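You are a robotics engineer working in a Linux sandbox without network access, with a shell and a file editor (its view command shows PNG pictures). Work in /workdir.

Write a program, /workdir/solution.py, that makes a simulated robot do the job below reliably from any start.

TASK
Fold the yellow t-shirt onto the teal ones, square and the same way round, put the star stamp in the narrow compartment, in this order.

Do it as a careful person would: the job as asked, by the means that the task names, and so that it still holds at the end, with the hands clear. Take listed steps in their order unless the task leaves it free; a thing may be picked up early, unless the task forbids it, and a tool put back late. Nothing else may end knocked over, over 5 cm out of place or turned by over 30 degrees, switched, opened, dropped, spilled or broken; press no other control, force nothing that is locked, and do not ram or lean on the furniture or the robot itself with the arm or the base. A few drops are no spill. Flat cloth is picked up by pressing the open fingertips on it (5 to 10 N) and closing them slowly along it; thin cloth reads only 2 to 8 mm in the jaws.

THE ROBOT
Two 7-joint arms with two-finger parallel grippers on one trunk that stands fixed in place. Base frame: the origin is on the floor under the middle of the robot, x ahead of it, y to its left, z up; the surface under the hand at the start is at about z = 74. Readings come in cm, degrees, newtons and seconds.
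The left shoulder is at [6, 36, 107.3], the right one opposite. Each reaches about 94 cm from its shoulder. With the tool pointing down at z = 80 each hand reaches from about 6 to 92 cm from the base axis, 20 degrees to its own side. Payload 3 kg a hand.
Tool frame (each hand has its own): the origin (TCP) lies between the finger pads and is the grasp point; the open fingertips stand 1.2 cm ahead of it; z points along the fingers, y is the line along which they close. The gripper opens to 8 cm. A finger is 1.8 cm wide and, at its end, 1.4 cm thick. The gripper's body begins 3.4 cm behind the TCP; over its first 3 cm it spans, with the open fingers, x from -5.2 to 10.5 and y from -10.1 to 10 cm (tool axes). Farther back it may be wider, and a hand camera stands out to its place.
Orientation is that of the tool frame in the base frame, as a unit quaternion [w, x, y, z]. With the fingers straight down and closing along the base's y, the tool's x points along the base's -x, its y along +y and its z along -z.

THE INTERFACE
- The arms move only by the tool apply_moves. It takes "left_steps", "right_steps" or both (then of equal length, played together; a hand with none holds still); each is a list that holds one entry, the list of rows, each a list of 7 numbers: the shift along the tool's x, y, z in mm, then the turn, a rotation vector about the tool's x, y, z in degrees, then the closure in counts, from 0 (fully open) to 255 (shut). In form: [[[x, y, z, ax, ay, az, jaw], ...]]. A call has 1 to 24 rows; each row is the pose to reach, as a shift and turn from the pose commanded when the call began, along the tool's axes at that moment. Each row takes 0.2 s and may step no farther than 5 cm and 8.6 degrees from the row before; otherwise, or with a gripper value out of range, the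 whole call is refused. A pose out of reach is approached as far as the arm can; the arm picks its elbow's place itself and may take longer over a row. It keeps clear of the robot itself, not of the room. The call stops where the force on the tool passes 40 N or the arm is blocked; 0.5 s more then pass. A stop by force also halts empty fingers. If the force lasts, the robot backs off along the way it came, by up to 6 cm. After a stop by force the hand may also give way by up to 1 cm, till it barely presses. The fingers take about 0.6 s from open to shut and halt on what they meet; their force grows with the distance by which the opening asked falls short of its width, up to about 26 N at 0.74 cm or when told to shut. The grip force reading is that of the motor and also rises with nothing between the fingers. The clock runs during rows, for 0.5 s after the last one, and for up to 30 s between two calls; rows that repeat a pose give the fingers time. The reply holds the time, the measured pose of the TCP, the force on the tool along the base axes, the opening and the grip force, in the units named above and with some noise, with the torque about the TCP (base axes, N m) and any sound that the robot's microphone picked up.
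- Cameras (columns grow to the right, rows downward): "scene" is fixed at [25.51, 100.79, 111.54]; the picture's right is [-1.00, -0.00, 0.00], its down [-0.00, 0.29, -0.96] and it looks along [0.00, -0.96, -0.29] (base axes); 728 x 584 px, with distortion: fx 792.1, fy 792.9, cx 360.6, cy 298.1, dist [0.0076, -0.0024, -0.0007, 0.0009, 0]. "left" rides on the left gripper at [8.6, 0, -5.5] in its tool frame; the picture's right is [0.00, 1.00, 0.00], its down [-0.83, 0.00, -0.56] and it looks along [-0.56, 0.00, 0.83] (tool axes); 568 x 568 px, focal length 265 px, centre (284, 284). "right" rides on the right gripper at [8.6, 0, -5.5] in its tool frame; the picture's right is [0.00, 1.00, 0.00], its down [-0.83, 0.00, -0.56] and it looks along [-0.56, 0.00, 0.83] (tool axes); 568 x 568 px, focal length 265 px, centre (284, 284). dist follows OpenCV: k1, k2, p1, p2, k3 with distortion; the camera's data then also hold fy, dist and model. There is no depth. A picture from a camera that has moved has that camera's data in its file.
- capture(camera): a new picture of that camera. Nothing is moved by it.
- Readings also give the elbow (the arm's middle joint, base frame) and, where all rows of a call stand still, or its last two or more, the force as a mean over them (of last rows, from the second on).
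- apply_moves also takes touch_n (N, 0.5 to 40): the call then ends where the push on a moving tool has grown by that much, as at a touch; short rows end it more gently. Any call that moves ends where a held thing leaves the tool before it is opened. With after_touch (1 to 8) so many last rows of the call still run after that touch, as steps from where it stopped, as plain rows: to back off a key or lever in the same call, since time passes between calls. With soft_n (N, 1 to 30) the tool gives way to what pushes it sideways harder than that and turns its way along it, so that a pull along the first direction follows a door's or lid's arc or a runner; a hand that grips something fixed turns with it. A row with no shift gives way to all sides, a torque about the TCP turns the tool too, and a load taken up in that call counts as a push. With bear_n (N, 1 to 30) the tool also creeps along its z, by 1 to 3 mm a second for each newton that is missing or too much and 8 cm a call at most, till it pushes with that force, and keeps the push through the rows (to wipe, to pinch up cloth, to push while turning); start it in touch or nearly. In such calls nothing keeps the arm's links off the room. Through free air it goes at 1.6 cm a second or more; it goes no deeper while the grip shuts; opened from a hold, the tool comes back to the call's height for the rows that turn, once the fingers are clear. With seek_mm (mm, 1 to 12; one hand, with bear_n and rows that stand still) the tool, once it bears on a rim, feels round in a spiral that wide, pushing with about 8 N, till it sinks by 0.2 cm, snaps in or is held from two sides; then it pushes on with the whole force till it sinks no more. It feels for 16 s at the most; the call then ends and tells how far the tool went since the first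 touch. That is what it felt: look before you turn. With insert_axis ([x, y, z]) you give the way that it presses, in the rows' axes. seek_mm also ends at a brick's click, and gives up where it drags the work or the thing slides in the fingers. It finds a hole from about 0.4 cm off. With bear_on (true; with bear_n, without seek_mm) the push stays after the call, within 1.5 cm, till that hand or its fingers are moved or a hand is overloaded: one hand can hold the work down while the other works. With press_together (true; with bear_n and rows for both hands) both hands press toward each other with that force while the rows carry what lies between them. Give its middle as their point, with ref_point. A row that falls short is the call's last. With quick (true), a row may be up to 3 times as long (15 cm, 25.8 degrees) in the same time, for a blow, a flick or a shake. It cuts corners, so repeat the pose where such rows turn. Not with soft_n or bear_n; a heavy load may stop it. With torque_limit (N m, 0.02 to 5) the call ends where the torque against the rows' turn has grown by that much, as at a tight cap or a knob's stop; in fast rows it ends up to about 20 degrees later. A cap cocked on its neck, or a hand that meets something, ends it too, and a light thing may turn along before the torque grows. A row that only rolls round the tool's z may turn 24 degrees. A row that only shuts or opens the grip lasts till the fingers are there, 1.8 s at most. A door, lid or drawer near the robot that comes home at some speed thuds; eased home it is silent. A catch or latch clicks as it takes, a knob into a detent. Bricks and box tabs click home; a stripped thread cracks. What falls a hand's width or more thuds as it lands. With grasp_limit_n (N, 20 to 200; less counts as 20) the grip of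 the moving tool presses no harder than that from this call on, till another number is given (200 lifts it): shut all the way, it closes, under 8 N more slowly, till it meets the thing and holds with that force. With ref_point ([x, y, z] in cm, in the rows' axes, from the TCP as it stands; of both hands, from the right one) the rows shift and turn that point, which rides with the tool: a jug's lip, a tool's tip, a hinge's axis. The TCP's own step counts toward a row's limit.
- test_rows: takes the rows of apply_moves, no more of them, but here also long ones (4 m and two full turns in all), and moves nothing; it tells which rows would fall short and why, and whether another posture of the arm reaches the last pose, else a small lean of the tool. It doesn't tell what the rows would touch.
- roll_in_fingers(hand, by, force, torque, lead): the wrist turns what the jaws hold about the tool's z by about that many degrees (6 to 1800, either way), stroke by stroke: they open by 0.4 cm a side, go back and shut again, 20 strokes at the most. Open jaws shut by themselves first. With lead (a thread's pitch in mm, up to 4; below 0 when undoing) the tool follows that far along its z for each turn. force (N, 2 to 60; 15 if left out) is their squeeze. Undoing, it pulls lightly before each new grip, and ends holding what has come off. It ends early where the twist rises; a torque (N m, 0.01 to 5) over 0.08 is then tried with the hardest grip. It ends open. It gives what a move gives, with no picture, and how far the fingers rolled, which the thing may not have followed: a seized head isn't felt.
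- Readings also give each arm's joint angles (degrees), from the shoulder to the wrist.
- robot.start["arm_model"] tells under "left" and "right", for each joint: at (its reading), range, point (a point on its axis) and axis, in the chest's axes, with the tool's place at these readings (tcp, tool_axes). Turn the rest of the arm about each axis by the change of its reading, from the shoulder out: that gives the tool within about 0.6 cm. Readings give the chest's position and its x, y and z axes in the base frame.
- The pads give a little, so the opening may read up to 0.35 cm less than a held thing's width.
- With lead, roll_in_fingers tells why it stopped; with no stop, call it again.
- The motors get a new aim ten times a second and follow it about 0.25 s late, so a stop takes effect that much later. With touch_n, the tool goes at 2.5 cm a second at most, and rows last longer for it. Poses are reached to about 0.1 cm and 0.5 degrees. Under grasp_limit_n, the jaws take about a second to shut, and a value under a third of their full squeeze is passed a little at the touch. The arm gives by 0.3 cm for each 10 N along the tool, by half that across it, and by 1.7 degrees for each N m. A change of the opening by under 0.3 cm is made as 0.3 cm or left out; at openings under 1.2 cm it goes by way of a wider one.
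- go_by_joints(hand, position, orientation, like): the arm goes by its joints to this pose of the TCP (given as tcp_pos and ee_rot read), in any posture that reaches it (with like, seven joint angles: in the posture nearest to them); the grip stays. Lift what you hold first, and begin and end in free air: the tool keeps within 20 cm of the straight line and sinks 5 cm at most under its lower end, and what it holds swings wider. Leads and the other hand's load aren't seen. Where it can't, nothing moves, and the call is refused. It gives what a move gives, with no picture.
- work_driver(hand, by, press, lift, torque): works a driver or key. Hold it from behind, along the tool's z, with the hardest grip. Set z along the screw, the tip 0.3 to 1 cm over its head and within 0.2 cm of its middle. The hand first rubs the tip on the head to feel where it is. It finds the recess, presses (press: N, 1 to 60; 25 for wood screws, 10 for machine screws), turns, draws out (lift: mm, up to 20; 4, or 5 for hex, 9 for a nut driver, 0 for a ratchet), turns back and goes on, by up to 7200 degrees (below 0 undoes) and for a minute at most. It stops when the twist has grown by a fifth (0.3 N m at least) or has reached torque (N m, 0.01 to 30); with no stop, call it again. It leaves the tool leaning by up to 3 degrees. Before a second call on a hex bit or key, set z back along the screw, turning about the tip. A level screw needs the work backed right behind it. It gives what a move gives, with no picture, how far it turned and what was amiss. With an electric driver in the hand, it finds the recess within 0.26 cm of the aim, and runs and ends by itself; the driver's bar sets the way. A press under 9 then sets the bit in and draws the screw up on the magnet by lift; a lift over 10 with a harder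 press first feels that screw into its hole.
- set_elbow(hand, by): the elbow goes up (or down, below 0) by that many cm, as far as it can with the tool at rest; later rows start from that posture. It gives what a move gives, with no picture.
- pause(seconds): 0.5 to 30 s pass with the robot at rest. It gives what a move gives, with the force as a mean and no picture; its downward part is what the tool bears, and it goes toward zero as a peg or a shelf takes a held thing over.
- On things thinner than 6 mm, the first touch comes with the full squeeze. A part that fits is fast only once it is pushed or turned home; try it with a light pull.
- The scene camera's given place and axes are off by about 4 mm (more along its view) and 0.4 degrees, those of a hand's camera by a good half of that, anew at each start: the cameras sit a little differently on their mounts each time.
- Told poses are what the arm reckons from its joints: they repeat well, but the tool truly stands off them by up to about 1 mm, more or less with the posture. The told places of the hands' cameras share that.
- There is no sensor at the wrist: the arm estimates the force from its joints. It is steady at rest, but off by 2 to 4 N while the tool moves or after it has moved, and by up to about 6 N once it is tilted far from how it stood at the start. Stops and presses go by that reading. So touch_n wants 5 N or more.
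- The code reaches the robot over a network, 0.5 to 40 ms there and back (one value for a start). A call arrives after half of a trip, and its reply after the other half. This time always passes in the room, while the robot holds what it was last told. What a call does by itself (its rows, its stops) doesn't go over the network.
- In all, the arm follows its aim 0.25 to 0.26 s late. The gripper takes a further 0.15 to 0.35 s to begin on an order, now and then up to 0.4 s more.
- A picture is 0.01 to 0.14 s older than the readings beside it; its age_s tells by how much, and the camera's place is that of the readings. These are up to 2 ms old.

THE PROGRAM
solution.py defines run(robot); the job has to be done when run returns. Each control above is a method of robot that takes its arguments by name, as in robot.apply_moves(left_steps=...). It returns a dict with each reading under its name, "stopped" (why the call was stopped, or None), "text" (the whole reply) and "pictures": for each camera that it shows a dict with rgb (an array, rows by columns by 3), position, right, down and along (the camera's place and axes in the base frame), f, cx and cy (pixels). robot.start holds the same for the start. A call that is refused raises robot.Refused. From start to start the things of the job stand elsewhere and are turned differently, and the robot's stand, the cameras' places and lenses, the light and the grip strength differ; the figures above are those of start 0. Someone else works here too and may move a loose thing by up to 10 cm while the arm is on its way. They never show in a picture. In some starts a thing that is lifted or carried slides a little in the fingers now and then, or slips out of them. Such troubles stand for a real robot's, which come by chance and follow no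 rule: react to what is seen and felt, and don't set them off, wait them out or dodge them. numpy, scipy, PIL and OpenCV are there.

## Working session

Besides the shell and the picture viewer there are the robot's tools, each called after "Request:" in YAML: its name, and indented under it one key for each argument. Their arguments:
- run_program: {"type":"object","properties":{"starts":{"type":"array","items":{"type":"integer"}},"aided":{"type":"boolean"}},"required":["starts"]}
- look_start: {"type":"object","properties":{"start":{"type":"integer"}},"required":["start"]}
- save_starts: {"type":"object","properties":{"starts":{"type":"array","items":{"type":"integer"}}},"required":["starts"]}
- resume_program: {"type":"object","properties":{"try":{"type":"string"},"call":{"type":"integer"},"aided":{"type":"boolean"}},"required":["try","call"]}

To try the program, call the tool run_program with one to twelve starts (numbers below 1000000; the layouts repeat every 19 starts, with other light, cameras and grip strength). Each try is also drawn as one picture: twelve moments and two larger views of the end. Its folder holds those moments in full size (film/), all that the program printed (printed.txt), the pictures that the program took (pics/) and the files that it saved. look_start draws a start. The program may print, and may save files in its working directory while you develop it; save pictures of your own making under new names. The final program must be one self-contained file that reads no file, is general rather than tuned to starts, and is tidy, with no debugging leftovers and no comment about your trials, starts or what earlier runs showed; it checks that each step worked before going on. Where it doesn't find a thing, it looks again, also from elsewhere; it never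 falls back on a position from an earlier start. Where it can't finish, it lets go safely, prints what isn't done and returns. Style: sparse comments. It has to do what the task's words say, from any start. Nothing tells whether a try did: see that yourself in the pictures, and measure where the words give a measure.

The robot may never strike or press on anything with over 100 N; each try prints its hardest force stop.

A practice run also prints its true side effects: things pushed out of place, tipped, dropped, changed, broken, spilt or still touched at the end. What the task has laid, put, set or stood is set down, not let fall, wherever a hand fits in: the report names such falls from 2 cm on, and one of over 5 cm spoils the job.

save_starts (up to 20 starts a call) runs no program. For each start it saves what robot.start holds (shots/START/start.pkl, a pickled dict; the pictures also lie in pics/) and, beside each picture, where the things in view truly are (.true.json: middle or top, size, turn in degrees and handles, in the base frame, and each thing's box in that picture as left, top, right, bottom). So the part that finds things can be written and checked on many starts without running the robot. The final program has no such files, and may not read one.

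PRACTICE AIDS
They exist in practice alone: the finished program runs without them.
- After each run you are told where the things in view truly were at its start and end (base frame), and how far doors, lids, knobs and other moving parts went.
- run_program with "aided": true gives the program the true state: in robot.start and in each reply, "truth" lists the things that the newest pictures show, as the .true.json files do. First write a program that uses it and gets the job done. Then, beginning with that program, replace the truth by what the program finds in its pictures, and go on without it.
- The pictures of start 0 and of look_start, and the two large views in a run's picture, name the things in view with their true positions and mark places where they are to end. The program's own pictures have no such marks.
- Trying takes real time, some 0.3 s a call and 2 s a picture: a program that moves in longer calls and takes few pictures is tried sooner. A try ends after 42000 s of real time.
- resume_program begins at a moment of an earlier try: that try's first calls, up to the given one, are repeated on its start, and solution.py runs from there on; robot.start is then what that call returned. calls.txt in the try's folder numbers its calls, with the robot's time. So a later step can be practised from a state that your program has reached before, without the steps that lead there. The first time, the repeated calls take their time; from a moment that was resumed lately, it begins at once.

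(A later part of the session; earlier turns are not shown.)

```bash
cd /workdir; cat src/base.py src/see.py
```

```text
"""Spread and fold the yellow t-shirt, lay it on the teal pile, then put the stamp in the narrow compartment."""
import math
from collections import namedtuple

import cv2
import numpy as np
from scipy import ndimage, optimize
from scipy.spatial.transform import Rotation as Rot

HANDS = ("left", "right")
OTHER = {"left": "right", "right": "left"}
SIDE = {"left": 1.0, "right": -1.0}
UP = np.array([0.0, 0.0, 1.0])
TOOL_LENGTH, WRIST_OFFSET, ARM_FOLDED, ARM_SPAN = 20.7, 8.8, 23.0, 70.5
TIP = 1.4
HAND_BOX = np.array([[x, y, z] for x in (-5.2, 10.5) for y in (-10.1, 10.1) for z in (-3.4, -9.0)])

# yaw: where the hand's camera looks, in degrees; tilt: how far and which way the fingers lean from straight down
Pose = namedtuple("Pose", "p yaw tilt gap", defaults=(None,) * 4)


class Trouble(Exception):
    """A step did not work and has to be tried anew."""


class Spoilt(Trouble):
    """The shirt does not lie as it should and has to be spread out anew."""


def unit(v):
    v = np.asarray(v, float)
    return v / (np.linalg.norm(v) + 1e-12)


def heading(deg):
    return np.array([math.cos(math.radians(deg)), math.sin(math.radians(deg))])


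def bearing(v):
    return math.degrees(math.atan2(v[1], v[0]))


def wrap(deg):
    return (deg + 180.0) % 360.0 - 180.0


def left_of(v):
    return np.array([-v[1], v[0]])


def at(xy, z):
    return np.array([xy[0], xy[1], z], float)


def for_hand(value, h):
    return value[h] if isinstance(value, dict) else value


def tool_axes(yaw, tilt):
    lean = Rot.from_rotvec([tilt[1], -tilt[0], 0.0], degrees=True)
    return (lean * Rot.from_euler("z", yaw, degrees=True)).as_matrix() @ np.diag([-1.0, 1.0, -1.0])


def angle_between(a, b):
    return math.degrees(math.acos(np.clip((np.trace(a.T @ b) - 1) / 2, -1, 1)))


class Arms:
    """Moves both hands through poses given in the base frame."""

    def __init__(self, robot):
        self.robot = robot
        self.state = dict(robot.start)
        chest = np.array(robot.start["chest position"], float)
        self.shoulder = {h: chest + robot.start["arm_model"][h]["point"][0] for h in HANDS}
        self.aim_gap = {h: self.gap(h) for h in HANDS}
        self.turn = {h: 0.0 for h in HANDS}

    def note(self, reply):
        self.state.update(reply)
        return reply

    def pos(self, h):
        return np.array(self.state[h + "_tcp_pos"], float)

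    def axes(self, h):
        w, x, y, z = self.state[h + "_ee_rot"]
        return Rot.from_quat([x, y, z, w]).as_matrix()

    def gap(self, h):
        return self.state[h + "_finger_gap"]

    def pose(self, h):
        axes = self.axes(h)
        tilt = unit(axes[:2, 2]) * math.degrees(math.acos(np.clip(-axes[2, 2], -1, 1)))
        flat = axes.T @ tool_axes(0.0, tilt)
        yaw = math.degrees(math.atan2(flat[1, 0], flat[0, 0]))
        return Pose(self.pos(h), self.turn[h] + wrap(yaw - self.turn[h]), tilt, self.aim_gap[h])

    def azimuth(self, h, p):
        return bearing(np.asarray(p)[:2] - self.shoulder[h][:2])

    def stretch(self, h, p, tilt):
        """How far the wrist is from the shoulder in this pose."""
        size = np.linalg.norm(tilt)
        z = at(unit(tilt) * math.sin(math.radians(size)), -math.cos(math.radians(size)))
        v = p - TOOL_LENGTH * z - self.shoulder[h]
        along = v @ z
        return math.hypot(along, np.linalg.norm(v - along * z) - WRIST_OFFSET)

    def reaches(self, h, p, tilt):
        return ARM_FOLDED <= self.stretch(h, p, tilt) <= ARM_SPAN

    def lean_to_reach(self, h, p, tilt):
        way = heading(self.azimuth(h, p)) * (1 if self.stretch(h, p, tilt) > ARM_FOLDED else -1)
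        for extra in np.arange(0.0, 62.0, 0.5):
            if self.reaches(h, p, tilt + extra * way):
                break
        return tilt + extra * way

    def wrist_allows(self, h, p, yaw):
        return -195 <= SIDE[h] * (yaw - self.azimuth(h, p)) <= 108

    def move(self, step=4.6, hold=0, ease=False, **kw):
        """Go through each hand's poses (fields left out stay as they are); other arguments go to apply_moves."""
        ways = {h: kw.pop(h) for h in HANDS if h in kw}
        ways = {h: w if isinstance(w, list) else [w] for h, w in ways.items()}
        legs = max(len(w) for w in ways.values())
        dense = {h: self._trace(h, w + [Pose()] * (legs - len(w))) for h, w in ways.items()}
        cost = np.max([[max(np.linalg.norm(b[0].p - a[0].p) / step, angle_between(a[1], b[1]) / 7.0, 1e-4)
                        for a, b in zip(d, d[1:])] for d in dense.values()], axis=0)
        run = np.r_[0.0, np.cumsum(cost)]
        if ease:
            pace = np.clip(np.sqrt(np.minimum(run + 0.25, run[-1] - run + 0.08)[1:] / 2.5), 0.1, 1.0)
            run = np.r_[0.0, np.cumsum(cost / pace)]
        stops = [0, len(cost)] if ease else range(0, len(cost) + 1, len(cost) // legs)
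        marks = []
        for a, b in zip(stops, stops[1:]):
            n = max(1, math.ceil(run[b] - run[a] - 0.02))
            marks += list(np.interp(np.linspace(run[a], run[b], n + 1)[1:], run, np.arange(len(run))))
        marks += marks[-1:] * hold
        rows = {h: [self._between(d, m) for m in marks] for h, d in dense.items()}
        size = math.ceil(len(marks) / math.ceil(len(marks) / 24))
        for i in range(0, len(marks), size):
            stopped = self._play({h: r[i:i + size] for h, r in rows.items()}, kw)
            if stopped:
                if "as much as was asked" not in stopped: log(self, "STOP " + stopped[:110], False)  #DBG
                return stopped
        return None

    def go(self, **kw):
        stopped = self.move(**kw)
        if stopped:
            raise Trouble(stopped)

    def _trace(self, h, way):
        a = self.pose(h)
        poses = [a]
        for goal in way:
            b = Pose(*(old if new is None else np.asarray(new, float) for old, new in zip(a, goal)))
            for k in np.linspace(0, 1, 21)[1:]:
                p, yaw, tilt, gap = (u + (v - u) * k for u, v in zip(a, b))
                poses.append(Pose(p, yaw, self.lean_to_reach(h, p, tilt), gap))
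            a = b
        return [(q, tool_axes(q.yaw, q.tilt)) for q in poses]

    @staticmethod
    def _between(dense, mark):
        i = min(int(mark), len(dense) - 2)
        return Pose(*(u + (v - u) * (mark - i) for u, v in zip(dense[i][0], dense[i + 1][0])))

    def _play(self, rows, options):
        steps = {}
        for h, poses in rows.items():
            p0, back = self.pos(h), self.axes(h).T
            steps[h + "_steps"] = [[[*(back @ (q.p - p0) * 10).tolist(),
                                     *Rot.from_matrix(back @ tool_axes(q.yaw, q.tilt)).as_rotvec(degrees=True).tolist(),
                                     round(255 * (1 - float(np.clip(q.gap, 0, 8)) / 8))] for q in poses]]
        reply = self.note(self.robot.apply_moves(**steps, **options))
        for h, poses in rows.items():
            self.turn[h] = float(poses[len(poses) // 2].yaw)
            self.turn[h] = self.pose(h).yaw
            self.aim_gap[h] = float(poses[-1].gap)
        short = [h for h, poses in rows.items() if np.linalg.norm(self.pos(h) - poses[-1].p) > 1.5
                 or angle_between(self.axes(h), tool_axes(poses[-1].yaw, poses[-1].tilt)) > 10]
        if short and not reply["stopped"]: log(self, f"SHORT {short} {[rows[h][-1].p.round() for h in short]} " + " | ".join(l for l in reply["text"].splitlines() if "row" in l)[:600], False)  #DBG
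        return reply["stopped"] or (f"the {short[0]} arm fell short" if short else None)

    def shake(self, hands=HANDS):
        """Swing what the hands hold to and fro."""
        swings = [(6, 0), (-6, 0), (-6, 0), (6, 0), (6, 0), (-6, 0), (-6, 0), (0, 5), (0, -5), (0, 5), (0, -5), (0, 0), (0, 0), (0, 0), (0, 0)]
        poses = {h: self.pose(h) for h in hands}
        self._play({h: [q._replace(p=q.p + [x, 0, z]) for x, z in swings] for h, q in poses.items()}, {"quick": True})
        log(self, "shaken")  #DBG

    def upright(self, hands=HANDS):
        """Bring an arm whose elbow has swung aside back into its plain posture."""
        for h in hands:
            joints, pose = self.state[h + "_joint angles"], self.pose(h)
            if abs(joints[2]) > 30:
                out = SIDE[h] * self.azimuth(h, pose.p)
                like = [-out, 0, 0, joints[3], 0, 60, SIDE[h] * pose.yaw - out]
                try:
                    self.note(self.robot.go_by_joints(hand=h, position=pose.p.tolist(), orientation=self.state[h + "_ee_rot"], like=like))
                except self.robot.Refused:
                    self.note(self.robot.set_elbow(hand=h, by=25))
                log(self, f"upright {h} {joints} -> {self.state[h + '_joint angles']}", False)  #DBG

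    def wait(self, seconds):
        self.note(self.robot.pause(seconds=seconds))

    def picture(self, camera):
        pic = self.note(self.robot.capture(camera=camera))["pictures"][camera]
        return {k: np.asarray(v) for k, v in pic.items()} | {"gap": self.state.get(camera + "_finger_gap", 8)}


CELL = 0.2
MAP_X, MAP_Y = (12.0, 112.0), (-88.0, 80.0)


def project(pic, points):
    d = np.asarray(points, float) - pic["position"]
    z = np.maximum(d @ pic["along"], 1e-3)
    return np.stack([pic["cx"] + pic["f"] * (d @ pic["right"]) / z, pic["cy"] + pic["f"] * (d @ pic["down"]) / z], -1)


def ray(pic, uv):
    uv = np.asarray(uv, float)
    return (pic["along"] + (uv[..., :1] - pic["cx"]) / pic["f"] * pic["right"]
            + (uv[..., 1:] - pic["cy"]) / pic["f"] * pic["down"])


def on_plane(pic, uv, z):
    d = ray(pic, uv)
    return pic["position"] + d * (z - pic["position"][2]) / d[..., 2:]


def sample(image, uv, outside=0):
    """Values of a one-channel image at (column, row) places."""
    uv = np.asarray(uv, float)
    return ndimage.map_coordinates(image, [uv[..., 1], uv[..., 0]], order=1, cval=outside)


def chroma(rgb, blur=0.8):
    """Log ratios red/green and green/blue, which shadows hardly change."""
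    im = np.log(cv2.GaussianBlur(rgb.astype(np.float32), (0, 0), blur) + 6)
    return im[..., 0] - im[..., 1], im[..., 1] - im[..., 2]


def yellowness(rgb):
    """High for the shirt and low for wood; where red is overexposed, its usual share stands in."""
    rg, gb = chroma(rgb)
    clipped = np.clip((cv2.GaussianBlur(rgb[..., 0], (0, 0), 0.8) - 225.0) / 20, 0, 1)
    usual = np.median(np.r_[rg[(rg > 0) & (clipped == 0)], 0.0])
    return gb - 1.5 * np.maximum(rg, np.maximum(0.08, clipped * (usual - 0.03)))


def unhidden(pic):
    """The part of a hand camera's picture that the hand leaves free."""
    h, w = pic["rgb"].shape[:2]
    if pic.get("gap", 8) < 7.5:
        return np.repeat(np.arange(h)[:, None] < 0.59 * h, w, 1).astype(np.uint8)
    free = np.array([[0, 0], [1, 0], [1, .76], [.79, .6], [.65, .6], [.65, .76], [.73, .83],
                     [.27, .83], [.35, .76], [.35, .6], [.21, .6], [0, .76]]) * [w, h]
    return cv2.fillPoly(np.zeros((h, w), np.uint8), [free.astype(np.int32)], 1)


def disc(radius):
    return cv2.getStructuringElement(cv2.MORPH_ELLIPSE, (2 * int(round(radius)) + 1,) * 2)


def largest(mask):
    n, labels, stats, _ = cv2.connectedComponentsWithStats(mask.astype(np.uint8))
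    if n < 2:
        return np.zeros(mask.shape, np.uint8)
    return (labels == 1 + np.argmax(stats[1:, cv2.CC_STAT_AREA])).astype(np.uint8)


def yellow_mask(rgb, valid):
    """The largest yellow patch, cut halfway between its own colour and that of its surroundings."""
    y = yellowness(rgb)
    valid = valid > 0
    lit = valid & (rgb.max(-1) > 25)
    if lit.sum() < 500:
        return np.zeros(y.shape, np.uint8)
    top = np.percentile(y[lit], 99.6)
    seed = largest(cv2.morphologyEx(((y > max(top - 0.2, 0.22)) & lit).astype(np.uint8), cv2.MORPH_OPEN, disc(2)))
    if seed.sum() < 150:
        return np.zeros(y.shape, np.uint8)
    inside = np.median(y[seed > 0])
    ring = (cv2.dilate(seed, disc(25)) > 0) & valid & (y < inside - 0.2)
    outside = np.median(y[ring]) if ring.sum() > 50 else inside - 0.4
    mask = ((y > outside + 0.45 * (inside - outside)) & valid).astype(np.uint8)
    mask = cv2.morphologyEx(cv2.morphologyEx(mask, cv2.MORPH_CLOSE, disc(2)), cv2.MORPH_OPEN, disc(1))
    return ndimage.binary_fill_holes(largest(mask)).astype(np.uint8)


def to_map(xy):
    xy = np.asarray(xy, float)
    return np.stack([(MAP_Y[1] - xy[..., 1]) / CELL, (MAP_X[1] - xy[..., 0]) / CELL], -1)


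def from_map(uv):
    uv = np.asarray(uv, float)
    return np.stack([MAP_X[1] - uv[..., 1] * CELL, MAP_Y[1] - uv[..., 0] * CELL], -1)


def plan_view(pic, z):
    """The picture as seen from straight above on the level z (up is away from the robot), and where it is known."""
    cols, rows = np.meshgrid(np.arange(round((MAP_Y[1] - MAP_Y[0]) / CELL)), np.arange(round((MAP_X[1] - MAP_X[0]) / CELL)))
    xy = from_map(np.stack([cols, rows], -1))
    uv = project(pic, np.dstack([xy, np.full(cols.shape, z)])).astype(np.float32)
    return (cv2.remap(pic["rgb"], uv[..., 0], uv[..., 1], cv2.INTER_LINEAR, borderMode=cv2.BORDER_REPLICATE),
            cv2.remap(unhidden(pic), uv[..., 0], uv[..., 1], cv2.INTER_NEAREST))


def outline_of(points, spacing=0.25):
    """Evenly spaced points round a polygon, anticlockwise."""
    if np.sum(points[:, 0] * np.roll(points[:, 1], -1) - points[:, 1] * np.roll(points[:, 0], -1)) < 0:
        points = points[::-1]
    points = np.vstack([points, points[:1]])
    run = np.r_[0, np.cumsum(np.linalg.norm(np.diff(points, axis=0), axis=1))]
    even = np.arange(0, run[-1], spacing)
    return np.stack([np.interp(even, run, points[:, k]) for k in (0, 1)], -1)


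def outline(mask):
    contour = max(cv2.findContours(mask, cv2.RETR_EXTERNAL, cv2.CHAIN_APPROX_NONE)[0], key=len)[:, 0]
    return outline_of(ndimage.gaussian_filter1d(from_map(contour), 1.2, axis=0, mode="wrap"))


Corner = namedtuple("Corner", "p inward angle")


def corners(points, arm=10, blunt=135):
    """The outward corners of an outline."""
    back, ahead = np.roll(points, arm, 0) - points, np.roll(points, -arm, 0) - points
    angle = np.degrees(np.arctan2(ahead[:, 0] * back[:, 1] - ahead[:, 1] * back[:, 0], np.sum(ahead * back, 1))) % 360
    sharp = (angle == ndimage.minimum_filter1d(angle, arm + 1, mode="wrap")) & (angle < blunt)
    return [Corner(points[i], unit(unit(back[i]) + unit(ahead[i])), angle[i]) for i in np.flatnonzero(sharp)]


class Cloth:
    """The yellow shirt as one picture shows it, lying on the level z."""

    def __init__(self, pic, z):
        self.pic = pic  #DBG
        self.z = z
        self.rgb, self.known = plan_view(pic, z)
        self.mask = yellow_mask(self.rgb, self.known)
        self.area = self.mask.sum() * CELL ** 2
        self.found = self.area > 60
        if self.found:
            self.edge = outline(self.mask)
            self.centre = from_map(np.argwhere(self.mask).mean(0)[::-1])
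            self.corners = corners(self.edge)
            self.whole = (cv2.dilate(self.mask, disc(2)) > self.known).sum() < 30
            self.depth = (cv2.distanceTransform(self.mask, cv2.DIST_L2, 5)
                          - cv2.distanceTransform(1 - self.mask, cv2.DIST_L2, 5)) * CELL

    def inside(self, xy):
        """How far points lie inside the outline (below 0: outside)."""
        return sample(self.depth, to_map(np.atleast_2d(xy)), -20.0)

    def has_moved(self, pic):
        """Whether a later picture shows cloth well outside this outline, or none well inside it."""
        now = Cloth(pic, self.z)
        wrong = (now.known > 0) & np.where(now.mask > 0, self.depth < -1.8, self.depth > 1.8)
        log_wrong(wrong.sum() * CELL ** 2)  #DBG
        return wrong.sum() * CELL ** 2 > 20


class Box:
    """A rectangle on the table."""

    def __init__(self, centre, turn, size):
        self.size = np.array(size)
        self.put(centre, turn)

    def put(self, centre, turn):
        self.centre, self.turn = np.array(centre), wrap(turn)
        self.axes = np.array([heading(turn), heading(turn + 90)])

    def local(self, xy):
        return (xy - self.centre) @ self.axes.T

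    def place(self, own):
        return self.centre + np.asarray(own, float) @ self.axes

    def outside(self, xy):
        return np.max(np.abs(self.local(xy)) - self.size / 2, axis=-1)


class Outline(Box):
    """The rectangle that an outline keeps to, with its first axis near `way`."""

    def __init__(self, edge, way):
        centre, size, turn = cv2.minAreaRect(edge.astype(np.float32))
        quarters = round((bearing(way) - turn) / 90)
        guess = [*centre, turn + 90 * quarters, *(size[::-1] if quarters % 2 else size)]
        v = optimize.least_squares(lambda v: Box(v[:2], v[2], v[3:]).outside(edge), guess, loss="soft_l1", f_scale=0.2).x
        super().__init__(v[:2], v[2], v[3:])
        self.own = self.local(edge)
        self.bulge = np.abs(self.own).max(0) - self.size / 2
        self.dent = -self.outside(edge).min()  #DBG

    def end(self, sign, band=6.5):
        """How far the outline reaches along the first axis, near its middle."""
        return sign * np.max(sign * self.own[np.abs(self.own[:, 1]) < band, 0])

    def end_at(self, sign, across):
        """How far the outline reaches along the first axis, this far to the left of its middle."""
        off = np.where(sign * self.own[:, 0] > 0, np.abs(self.own[:, 1] - across), np.inf)
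        return float(np.median(self.own[off < off.min() + 0.9, 0]))

    @property
    def length(self):
        return self.end(1) - self.end(-1)


def patches(mask, least):
    """The middles and areas of the patches of a mask, largest first."""
    _, _, stats, middles = cv2.connectedComponentsWithStats(mask.astype(np.uint8))
    order = 1 + np.argsort(-stats[1:, cv2.CC_STAT_AREA])
    return [(middles[i], stats[i, cv2.CC_STAT_AREA]) for i in order if stats[i, cv2.CC_STAT_AREA] >= least]


def teal_mask(rgb, valid):
    rg, _ = chroma(rgb)
    seed = largest(cv2.morphologyEx(((rg < -0.3) & (valid > 0)).astype(np.uint8), cv2.MORPH_OPEN, disc(3)))
    if seed.sum() < 300:
        return np.zeros(rg.shape, np.uint8)
    mask = (rg < (np.median(rg[seed > 0]) + 0.15) / 2) & (valid > 0)
    return ndimage.binary_fill_holes(largest(cv2.morphologyEx(mask.astype(np.uint8), cv2.MORPH_OPEN, disc(1)))).astype(np.uint8)


def stars(rgb, mask):
    """The red and the blue patches printed on a shirt."""
    rg, gb = chroma(rgb)
    inner = cv2.erode(mask, disc(3)) > 0
    if not inner.any():
        return [], []
    red = inner & (rg > max(np.median(rg[inner]), 0) + 0.4)
    blue = inner & (gb < min(np.median(gb[inner]), 0) - 0.3)
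    return patches(red, 12), patches(blue, 40)


def meeting_point(pics, places):
    """The point nearest to the lines of sight through these places."""
    planes = [np.eye(3) - np.outer(*[unit(ray(pic, uv))] * 2) for pic, uv in zip(pics, places)]
    return np.linalg.solve(sum(planes), sum(m @ pic["position"] for m, pic in zip(planes, pics)))


def star_places(pic, z):
    """Where the blue, the left red and the right red star of the top teal shirt lie, or None."""
    red, blue = stars(pic["rgb"], teal_mask(pic["rgb"], np.ones(pic["rgb"].shape[:2])))
    if len(red) < 2 or not blue:
        return None
    middle, *pair = on_plane(pic, [blue[0][0], red[0][0], red[1][0]], z)[:, :2]
    return np.array([middle, *sorted(pair, key=lambda p: -left_of(2 * middle - sum(pair)) @ p)])


class Pile(Outline):
    """The top teal shirt: its outline, which points to the collar, its stars and its height."""

    def __init__(self, edge, places, top):
        super().__init__(edge, places[0] - places[1:].mean(0))
        self.top, self.marks = top, self.local(places)

    def has_moved(self, pic):
        """Whether the picture shows teal cloth on the table well away from this outline."""
        places = on_plane(pic, np.argwhere(teal_mask(pic["rgb"], unhidden(pic)))[:, ::-1], self.top - 2)[:, :2]
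        return np.sum((self.outside(places) > 3.5) & (self.outside(places) < 14)) > 120


def find_pile(pics):
    """The top teal shirt from two pictures, or None."""
    marks = [stars(pic["rgb"], teal_mask(pic["rgb"], unhidden(pic))) for pic in pics]
    if not all(len(red) >= 2 and blue for red, blue in marks):
        return None
    middle = meeting_point(pics, [blue[0][0] for _, blue in marks])
    rgb, known = plan_view(pics[-1], middle[2] - 0.5)
    mask = teal_mask(rgb, known)
    if not mask.any() or (cv2.dilate(mask, disc(2)) > known).any():
        return None
    places = star_places(pics[-1], middle[2])
    return Pile(outline(mask), places, middle[2])


def table_limits(pic, z):
    """x of the table's near edge and y of its right edge, where the wood ends; None for one that is not in view."""
    rgb, known = plan_view(pic, z)
    rg, gb = chroma(rgb, 1.5)
    warm = np.where((known > 0) & (cv2.dilate(yellow_mask(rgb, known), disc(5)) == 0), rg + gb, np.nan)

    def end_of_wood(strip):
        profile = np.array([np.nanmedian(line) if np.isfinite(line).sum() > 30 else np.nan for line in strip])
        drop = np.nan_to_num(np.array([profile[i - 12:i - 2].mean() - profile[i + 2:i + 12].mean()
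                                       for i in range(12, len(profile) - 12)]))
        i = int(np.argmax(drop))
        steep = np.nan_to_num(profile[i + 4:i + 19] - profile[i + 6:i + 21])
        return i + 5 + int(np.argmax(steep)) if drop[i] > 0.12 else None

    (c0, r0), (c1, r1) = to_map([[55, -10], [14, -50]]).astype(int)
    row = end_of_wood(warm[r0:r1, c0:c1])
    near = None if row is None else float(from_map([0, r0 + row])[0])
    (c0, r0), (c1, r1) = to_map([[90, -45], [42, -87]]).astype(int)
    col = end_of_wood(warm[r0:r1, c0:c1].T)
    return near, None if col is None else float(from_map([c0 + col, 0])[1])


def lowest_point(pics, top):
    """The lowest tip of the shirt that hangs from `top`, carved out of its silhouettes."""
    span = np.arange(-15, 15.1, 0.4)
    heights = np.arange(top[2] - 62, top[2] - 6, 0.4)
    grid = np.stack(np.meshgrid(top[0] + span, top[1] + span, heights, indexing="ij"), -1)
    miss, seen = np.zeros(grid.shape[:3]), np.zeros(grid.shape[:3])
    for pic in pics:
        free = unhidden(pic)
        mask = yellow_mask(pic["rgb"], np.ones_like(free))
        if not mask.any():
            continue
        uv = project(pic, grid)
        visible = sample(np.maximum(free, mask).astype(np.float32), uv) > 0.5
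        away = sample(cv2.distanceTransform(1 - mask, cv2.DIST_L2, 5), uv) * ((grid - pic["position"]) @ pic["along"]) / pic["f"]
        miss = np.maximum(miss, np.where(visible, away, 0))
        seen += visible
    solid = largest_volume((miss < 0.2) & (seen >= 2))
    if solid is None:
        return None
    floor = np.flatnonzero(solid.any((0, 1)))[0]
    slab = solid[:, :, floor:floor + 4]
    labels, _ = ndimage.label(slab, np.ones((3, 3, 3)))
    tip = np.bincount(labels[:, :, 0][slab[:, :, 0]]).argmax()
    return at(grid[:, :, floor:floor + 4][labels == tip].mean(0), heights[floor])


def largest_volume(solid):
    labels, n = ndimage.label(solid, np.ones((3, 3, 3)))
    return labels == 1 + np.bincount(labels[solid])[1:].argmax() if n else None
```

```bash
cd /workdir; cat src/shape.py src/act.py
```

```text
# Half the outline of a t-shirt as (along, across), from the middle of the hem to the back of the neck.
HALF_SHIRT = np.array([[0, 0], [0, 15.3], [24.6, 15.6], [24.8, 19.8], [33.3, 24.6], [38, 15], [43, 4.8], [42, 0]])
HEM, SLEEVE, NECK = HALF_SHIRT[1], HALF_SHIRT[4], HALF_SHIRT[6]
SHOULDER = np.array([37.0, 17.0])
KEY_POINTS = [point * [1, side] for point in (HEM, SLEEVE) for side in (1, -1)]
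BEND = 1.0


class Pattern:
    """The flat shirt's outline, its corners and the distance from it."""

    def __init__(self, half):
        mask = np.zeros((700, 800), np.uint8)
        self.polygon = np.vstack([half, half[-2:0:-1] * [1, -1]])
        cv2.fillPoly(mask, [np.round(self.pixel(self.polygon)).astype(np.int32)], 1)
        self.depth = (cv2.distanceTransform(mask, cv2.DIST_L2, 5) - cv2.distanceTransform(1 - mask, cv2.DIST_L2, 5)) / 10
        ends = zip(self.polygon, np.roll(self.polygon, -1, 0))
        self.edge = np.vstack([np.linspace(a, b, max(1, round(np.linalg.norm(b - a) / 1.2)), endpoint=False) for a, b in ends])
        self.corners = corners(outline_of(self.polygon[::-1]))

    @staticmethod
    def pixel(points):
        return points[..., ::-1] * 10 + [400, 130]

    def inside(self, points):
        pixel = self.pixel(points)
        held = np.clip(pixel, 0, [799, 699])
        return sample(self.depth, held) - np.linalg.norm(pixel - held, axis=-1) / 10


PATTERN = Pattern(HALF_SHIRT)


class Lie:
    """How the shirt lies: the middle of its hem, its heading, and one straight crease beyond which it is turned over."""

    def __init__(self, cloth, values):
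        self.values = np.asarray(values, float)
        self.origin, self.axes = self.values[:2], np.array([heading(values[2]), heading(values[2] + 90)])
        self.normal, self.offset = heading(values[3]), values[4] + heading(values[3]) @ cloth.centre
        self.cloth = cloth

    def own(self, xy):
        return (xy - self.origin) @ self.axes.T

    def beyond(self, xy):
        return xy @ self.normal - self.offset

    def mirrored(self, xy):
        return xy - (2 * self.beyond(xy) + BEND)[..., None] * self.normal

    def place(self, points):
        """Where points of the pattern lie."""
        xy = self.origin + np.asarray(points, float) @ self.axes
        return np.where((self.beyond(xy) > -BEND / 2)[..., None], self.mirrored(xy), xy)

    def layers(self, xy):
        """How far places lie inside the part before the crease and inside the part beyond it."""
        return [PATTERN.inside(self.own(q)) for q in (xy, self.mirrored(xy))]

    def misfit(self):
        edge = self.cloth.edge[::4]
        return np.r_[np.minimum(np.maximum(*self.layers(edge)), -self.beyond(edge)),
                     np.minimum(self.cloth.inside(self.place(PATTERN.edge)), 0)]

    @property
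    def error(self):
        return float(np.sqrt(np.mean(np.minimum(self.misfit() ** 2, 16))))

    def crease_at(self, along):
        """How far to the left of the shirt's middle the crease runs."""
        return -self.beyond(self.origin + along * self.axes[0]) / (self.normal @ self.axes[1] + 1e-9)

    def other_way(self):
        """The same lie, with the part beyond the crease taken as the one that stayed."""
        x, y, turn, normal, offset = self.values
        return Lie(self.cloth, [*self.mirrored(self.origin), wrap(2 * normal + 180 - turn), normal, offset])

    def refined(self, weights=1.0):
        fit = optimize.least_squares(lambda v: Lie(self.cloth, v).misfit() * weights, self.values, loss="soft_l1", f_scale=0.5,
                                     x_scale=[1, 1, 3, 3, 1], diff_step=1e-3, max_nfev=25)
        return Lie(self.cloth, fit.x)

    def on_body(self, shoulders):
        """Which terms of the misfit belong to the body, taken this wide at the top."""
        own = np.vstack([self.own(self.cloth.edge[::4]), PATTERN.edge])
        return np.abs(own[:, 1]) < np.where(own[:, 0] > 20, shoulders, np.inf)

    def by_body(self, shoulders=HEM[1] - 1.5):
        """This lie fitted anew without the sleeves, which often lie short."""
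        lie = self.refined(self.on_body(shoulders))
        return lie.refined(lie.on_body(shoulders))

    def flat(self):
        """The lie without a crease, if the body of the shirt keeps to that."""
        lie = Lie(self.cloth, [*self.values[:3], 0, 100]).by_body(9.0)
        fits = np.sqrt(np.mean(lie.misfit()[lie.on_body(9.0)] ** 2)) < 1.0
        return lie if fits and PATTERN.inside(lie.own(self.cloth.edge)).min() > -3.0 else None


def fit_lie(cloth):
    """The lie that explains the outline best."""
    hull = cv2.approxPolyDP(cv2.convexHull(cloth.edge.astype(np.float32)), 0.8, True)[:, 0]
    creases = [(0.0, 100.0)]
    for a, b in sorted(zip(hull, np.roll(hull, -1, 0)), key=lambda e: -np.linalg.norm(e[1] - e[0]))[:5]:
        normal = unit(left_of(b - a))
        normal *= np.sign(normal @ (a - cloth.centre))
        creases.append((bearing(normal), normal @ (a - cloth.centre)))
    guesses = []
    for seen in cloth.corners:
        for own in PATTERN.corners:
            turn = bearing(seen.inward) - bearing(own.inward)
            origin = seen.p - own.p @ [heading(turn), heading(turn + 90)]
            guesses += [Lie(cloth, [*origin, turn, *crease]) for crease in creases]
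    fits = [guess.refined() for guess in sorted(guesses, key=lambda lie: lie.error)[:14]]
    best = min(fits, key=lambda lie: lie.error, default=None)
    return best.other_way() if best and best.beyond(best.origin + NECK[0] / 2 * best.axes[0]) > 0 else best


class Bench(Arms):
    """The hands at the table: looking, pinching, hanging and laying cloth."""

    def __init__(self, robot):
        super().__init__(robot)
        self.table = 74.0
        self.near = self.wall = self.pile = None
        self.doubted = np.zeros(2)

    def parked(self, h):
        return Pose([60, 46 * SIDE[h], self.table + 22], 0, [0, 0], 8)

    def view_pose(self, target, height, back=0.0):
        """The camera this high over the table, with the target in the middle of the free part of its picture."""
        eye = np.array([np.clip(target[0] - back, 34, 70 - 0.35 * height), max(target[1], (self.wall or -60) + 16)])
        tilt = np.array([math.degrees(math.atan2(target[0] - eye[0], height)) - 18, 0.0])
        return Pose(at(eye, self.table + height) - tool_axes(0, tilt) @ [8.6, 0, -5.5], 0, tilt, 8)

    def raised(self, h, height):
        p = self.pos(h)
        return Pose(at(p, max(p[2], self.table + height)))

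    def park(self, h):
        if np.linalg.norm(self.pos(h) - self.parked(h).p) > 2:
            self.go(**{h: [self.raised(h, 14), self.parked(h)]})

    def view(self, h, target, height, back=0.0):
        """A picture from above, with the other hand out of the way."""
        self.park(OTHER[h])
        self.go(**{h: [self.raised(h, 14), self.view_pose(target, height, back)]})
        self.upright()
        return self.picture(h)

    def look(self, target, height=54, level=0.4):
        """Find the shirt, first at the target and then all over the table."""
        places = [([55, -35], 58), ([55, 20], 58), ([85, -25], 50), ([85, 25], 50)]
        for _ in range(7):
            pic = self.view("right" if target[1] < 4 else "left", target, height)
            if self.pile.has_moved(pic):
                self.renew_pile()
            cloth = Cloth(pic, self.table + level)
            if cloth.found and cloth.whole:
                return cloth
            if cloth.found:
                target, height = cloth.centre, min(height + 8, 60)
            elif places:
                target, height = places.pop(0)
        if not cloth.found:
            raise Trouble("the yellow shirt is not in view")
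        return cloth

    def find_table(self):
        for target, height, back in (([44, -42], 44, 6), ([38, -45], 36, 0), ([55, -45], 56, 15)):
            near, wall = table_limits(self.view("right", target, height, back), self.table)
            self.near, self.wall = self.near or near, self.wall or wall
            if self.near and self.wall:
                return True
        raise Trouble("the table's edges are not in view")

    def pile_near(self, target):
        first = self.view("left", np.add(target, [0, 9]), 44, 10)
        teal = teal_mask(first["rgb"], unhidden(first))
        if not teal.any():
            return None
        middle = on_plane(first, np.argwhere(teal).mean(0)[::-1], self.table + 4)
        pile = find_pile([first, self.view("left", middle, 34)])
        if pile: log(self, f"pile {pile.centre.round(2)} {pile.turn:.1f} {pile.size.round(2)} ends {pile.end(-1):.2f} {pile.end(1):.2f} top {pile.top:.2f}", False)  #DBG
        return pile if pile and 0 < pile.top - self.table < 20 else None

    def find_pile(self):
        for target in ([55, 22], [60, 45], [60, 0], [75, 22]):
            self.pile = self.pile_near(target)
            if self.pile:
                return True
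        raise Trouble("the teal shirts are not in view")

    def renew_pile(self):
        """Look for the pile again; while it is partly covered, its last place holds."""
        pile = self.pile_near(self.pile.centre)
        if pile and np.abs(pile.size - self.pile.size).max() < 1.5:
            self.pile = pile

    @property
    def tray(self):
        return Box(self.pile.place([-3, 0]), self.pile.turn, self.pile.size + [12.2, 5.4])

    @property
    def tray_side(self):
        """y of the tray's corner that is farthest to the right."""
        return min(self.tray.place(self.tray.size / 2 * [[-1, -1], [1, -1]])[:, 1])

    def level_at(self, xy):
        """How high above the table the shirt may lie at this place."""
        return self.pile.top + 0.8 - self.table if self.tray.outside(xy) < 0.5 else 0.0

    @property
    def lane(self):
        """y of the middle of the free stretch between the tray and the wall."""
        return float(np.clip(self.tray_side - 28.5, self.wall + 38, -12))

    def clear_of_room(self, pose, floor):
        axes = tool_axes(pose.yaw, pose.tilt)
        body = pose.p + HAND_BOX @ axes.T
        wrist = pose.p - TOOL_LENGTH * axes[:, 2]
        return min(body[:, 1].min(), wrist[1] - 8) > self.wall + 1.5 and body[:, 2].min() > floor + 1.0

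    def pinch_poses(self, h, p, across, most):
        """Every pose in which this hand can close along `across` at p, with its fingertips nearly level."""
        poses = []
        for yaw in bearing(across) + np.arange(-450, 451, 180):
            if self.wrist_allows(h, p, yaw):
                out = heading(self.azimuth(h, p)) * (1 if self.stretch(h, p, np.zeros(2)) > ARM_FOLDED else -1)
                ahead, aside = (way * np.sign(way @ out) for way in (heading(yaw), heading(yaw + 90)))
                leans = sorted(((a, b) for a in range(32) for b in range(0, most + 1, 3)), key=lambda lean: lean[0] + 5 * lean[1])
                tries = (Pose(p, yaw, a * ahead + b * aside) for a, b in leans)
                poses.append(next((q for q in tries if self.reaches(h, p, q.tilt) and self.clear_of_room(q, p[2] - TIP)), None))
        return [q for q in poses if q]

    def beside_rim(self, xy):
        """The nearest place where the open fingers keep off the tray's rim."""
        tray = self.tray
        if self.pile.outside(xy) < 0:
            return xy
        own = tray.local(xy)
        k = np.argmax(np.abs(own) - tray.size / 2)
        own[k] += np.sign(own[k]) * max(0.0, 4.0 - tray.outside(xy))
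        return tray.place(own)

    def pinch_pose(self, h, xy, across, prefer=0.0, slack=0, aside=6):
        spot = self.beside_rim(np.array([max(xy[0], self.near + 1.5), xy[1]]))
        if np.linalg.norm(spot - xy) > 4 or spot[0] < self.near + 1 or xy[0] < self.near - 1:
            return None
        xy = spot
        for turn in sorted(range(-slack, slack + 1, 15), key=abs):
            poses = self.pinch_poses(h, at(xy, self.table + self.level_at(xy) + TIP), heading(bearing(across) + turn), aside)
            if poses:
                return min(poses, key=lambda q: abs(q.yaw - prefer) + 3 * np.linalg.norm(q.tilt))
        return None

    def pinch(self, poses, cloth=None, width=3.5, above=1.0, still=None):
        """Press the open fingertips on the cloth and shut them; the finger on the side `still` keeps its place."""
        if len(poses) > 1 and np.linalg.norm(poses["left"].p - poses["right"].p) < 11.5:
            raise Spoilt("the hands would meet")
        self.go(**{h: [self.raised(h, 10), q._replace(p=q.p + 10 * UP, gap=width)] for h, q in poses.items()})
        if cloth is not None and np.linalg.norm(cloth.centre - self.doubted) > 0.8 and cloth.has_moved(self.picture(next(iter(poses)))):
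            self.doubted = cloth.centre
            raise Trouble("the shirt has been moved")
        self.go(**{h: Pose(q.p + 5.5 * UP) for h, q in poses.items()})
        self.move(**{h: Pose(q.p + above * UP) for h, q in poses.items()}, step=0.5, touch_n=12)
        for h, q in poses.items():
            self.move(**{h: Pose(at(q.p, self.table + TIP - 1))}, step=0.2, touch_n=6)
            log(self, f"touch {h} z={self.pos(h)[2]:.2f} f={self.state[h + '_force'][2]}", False)  #DBG
            if self.pos(h)[2] > q.p[2] + 2.5:
                raise Trouble("something is in the way of the fingers")
        ways = {}
        for h in poses:
            line = self.axes(h)[:2, 1]
            shift = np.zeros(2) if still is None else line * np.sign(line @ for_hand(still, h)) * width / 2
            ways[h] = [Pose(self.pos(h) + at(k * shift, 0), gap=(1 - k) * width) for k in (0, 0, 0, 0.2, 0.4, 0.6, 0.8, 1)]
        on_wood = all(self.pos(h)[2] < self.table + TIP - 0.08 for h in poses)
        if self.move(**ways, hold=2, bear_n=5 if on_wood else 8):
            self.move(**{h: Pose(at(way[-1].p, self.pos(h)[2] + 0.1), gap=0) for h, way in ways.items()}, hold=4)
        log(self, "pinched")  #DBG
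        self.check_holds(poses, "the pinch caught no cloth")

    def holds(self, h):
        return self.aim_gap[h] == 0 and 0.05 < self.gap(h) < 1.8

    def check_holds(self, hands, trouble="the shirt slipped from the fingers"):
        if not all(self.holds(h) for h in hands):
            raise Trouble(trouble)

    def wipe_off(self, hands, way, width=3.0):
        """Open the fingers and draw them off over the edge that they held, which lays it flat."""
        path = ((0, 0, 0.8), (0.4, 0, 1.6), (1.2, 0, width), (2.2, 0, width), (3.2, 0.4, width), (3.8, 2, width), (3.8, 9, width))
        self.go(**{h: [Pose(self.pos(h) + at(way * s, z), gap=gap) for s, z, gap in path] for h in hands})

    def put_down(self):
        """Lay what hangs from the hands on the table and let go of it."""
        holder = next((h for h in HANDS[::-1] if self.holds(h) and self.pos(h)[2] > self.table + 14), None)
        for h in HANDS:
            if h != holder:
                self.move(**{h: Pose(gap=max(self.aim_gap[h], 4))}, hold=2)
                self.move(**{h: [self.raised(h, 14), self.parked(h)] if holder else self.raised(h, 14)})
        if holder:
            x, y = max(self.near + 12, 44), max(self.lane, -18) if holder == "left" else self.lane
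            self.move(**{holder: [self.raised(holder, 45), Pose([x + 18, y, self.table + 56], -60 * SIDE[holder], [0, 0]),
                                  Pose([x + 16, y, self.table + 30]), Pose([x, y, self.table + 6])]})
            self.move(**{holder: Pose(gap=5)}, hold=2)
            self.move(**{holder: self.raised(holder, 16)})
        self.upright()

    def level_pose(self, target, distance, yaw, tilt, rise=0.0):
        """The left hand pointing at the target from the side."""
        return Pose(at(target[:2] - distance * heading(yaw), target[2] + rise), yaw, tilt * heading(yaw), 8)

    def take_lowest(self):
        """Let the shirt hang from the right hand and take its lowest tip with the left; gives the length between them."""
        top = np.array([max(self.near + 15, 50), max(self.lane, -22), self.table + 85])
        views = [self.level_pose(top - 46 * UP, distance, way, 58) for distance, way in ((21, -124), (23, -90), (21, -56))]
        self.go(right=[self.raised("right", 30), Pose(top - 8 * UP, 165, [0, 0])],
                left=[self.raised("left", 30), views[0]._replace(p=views[0].p + [-6, 10, 0], tilt=views[0].tilt / 2)], ease=True)
        for depth, yaw in ((1.3, 165), (2.0, 110), (2.8, 55)):
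            self.go(right=Pose(top, yaw), left=views[0], hold=4)
            self.check_holds(["right"])
            pics = [self.picture("left")]
            for view in views[1:]:
                self.go(left=view)
                pics.append(self.picture("left"))
            tip = lowest_point(pics, self.pos("right"))
            if tip is None or tip[2] < self.table + 24:
                raise Trouble("the hanging shirt has no tip to take")
            log(self, f"tip {tip.round(1)}")  #DBG
            below, grip = (self.level_pose(tip, -0.3, -95, 112, rise) for rise in (-6, depth))
            self.go(left=[self.level_pose(tip, 16, -95, 100, -5), below._replace(gap=6.5)])
            self.go(left=[grip._replace(gap=6.5), Pose(), Pose(gap=0)], step=2.5, hold=3)
            log(self, "took")  #DBG
            if self.holds("left"):
                return np.linalg.norm(self.pos("left") - self.pos("right"))
            self.go(left=[Pose(gap=8), below, self.level_pose(tip, 16, -95, 100, -5), views[0]])
        raise Trouble("the hanging tip was missed")

    def side_by_side(self, span, x, height, yaws):
        return {h: Pose([x, self.lane + SIDE[h] * span / 2, self.table + height], yaws[h], [0, 0]) for h in HANDS}

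    def lay(self, span, drop, yaws):
        """Lay the shirt that hangs from both hands on the table, drawing it toward the robot."""
        end = max(self.near + 5.5, 38)
        reach = self.shoulder["left"][0] + math.sqrt(90.5 ** 2 - (self.lane + span / 2 - self.shoulder["left"][1]) ** 2)
        far = min(end + drop + 6, reach)
        self.go(**self.side_by_side(span, far, drop + 4, yaws), ease=True, hold=2)
        log(self, "hangs")  #DBG
        self.check_holds(HANDS)
        path = [self.side_by_side(span, x, z, yaws) for x, z in ((far - 1, drop - 1), (far - 8, drop - 8), (end + 7, 7.5), (end + 2.5, 3.5), (end, 2.0))]
        self.go(**{h: [q[h] for q in path] for h in HANDS}, step=3.5)
        log(self, "laid")  #DBG
        self.wipe_off(HANDS, heading(180))
```

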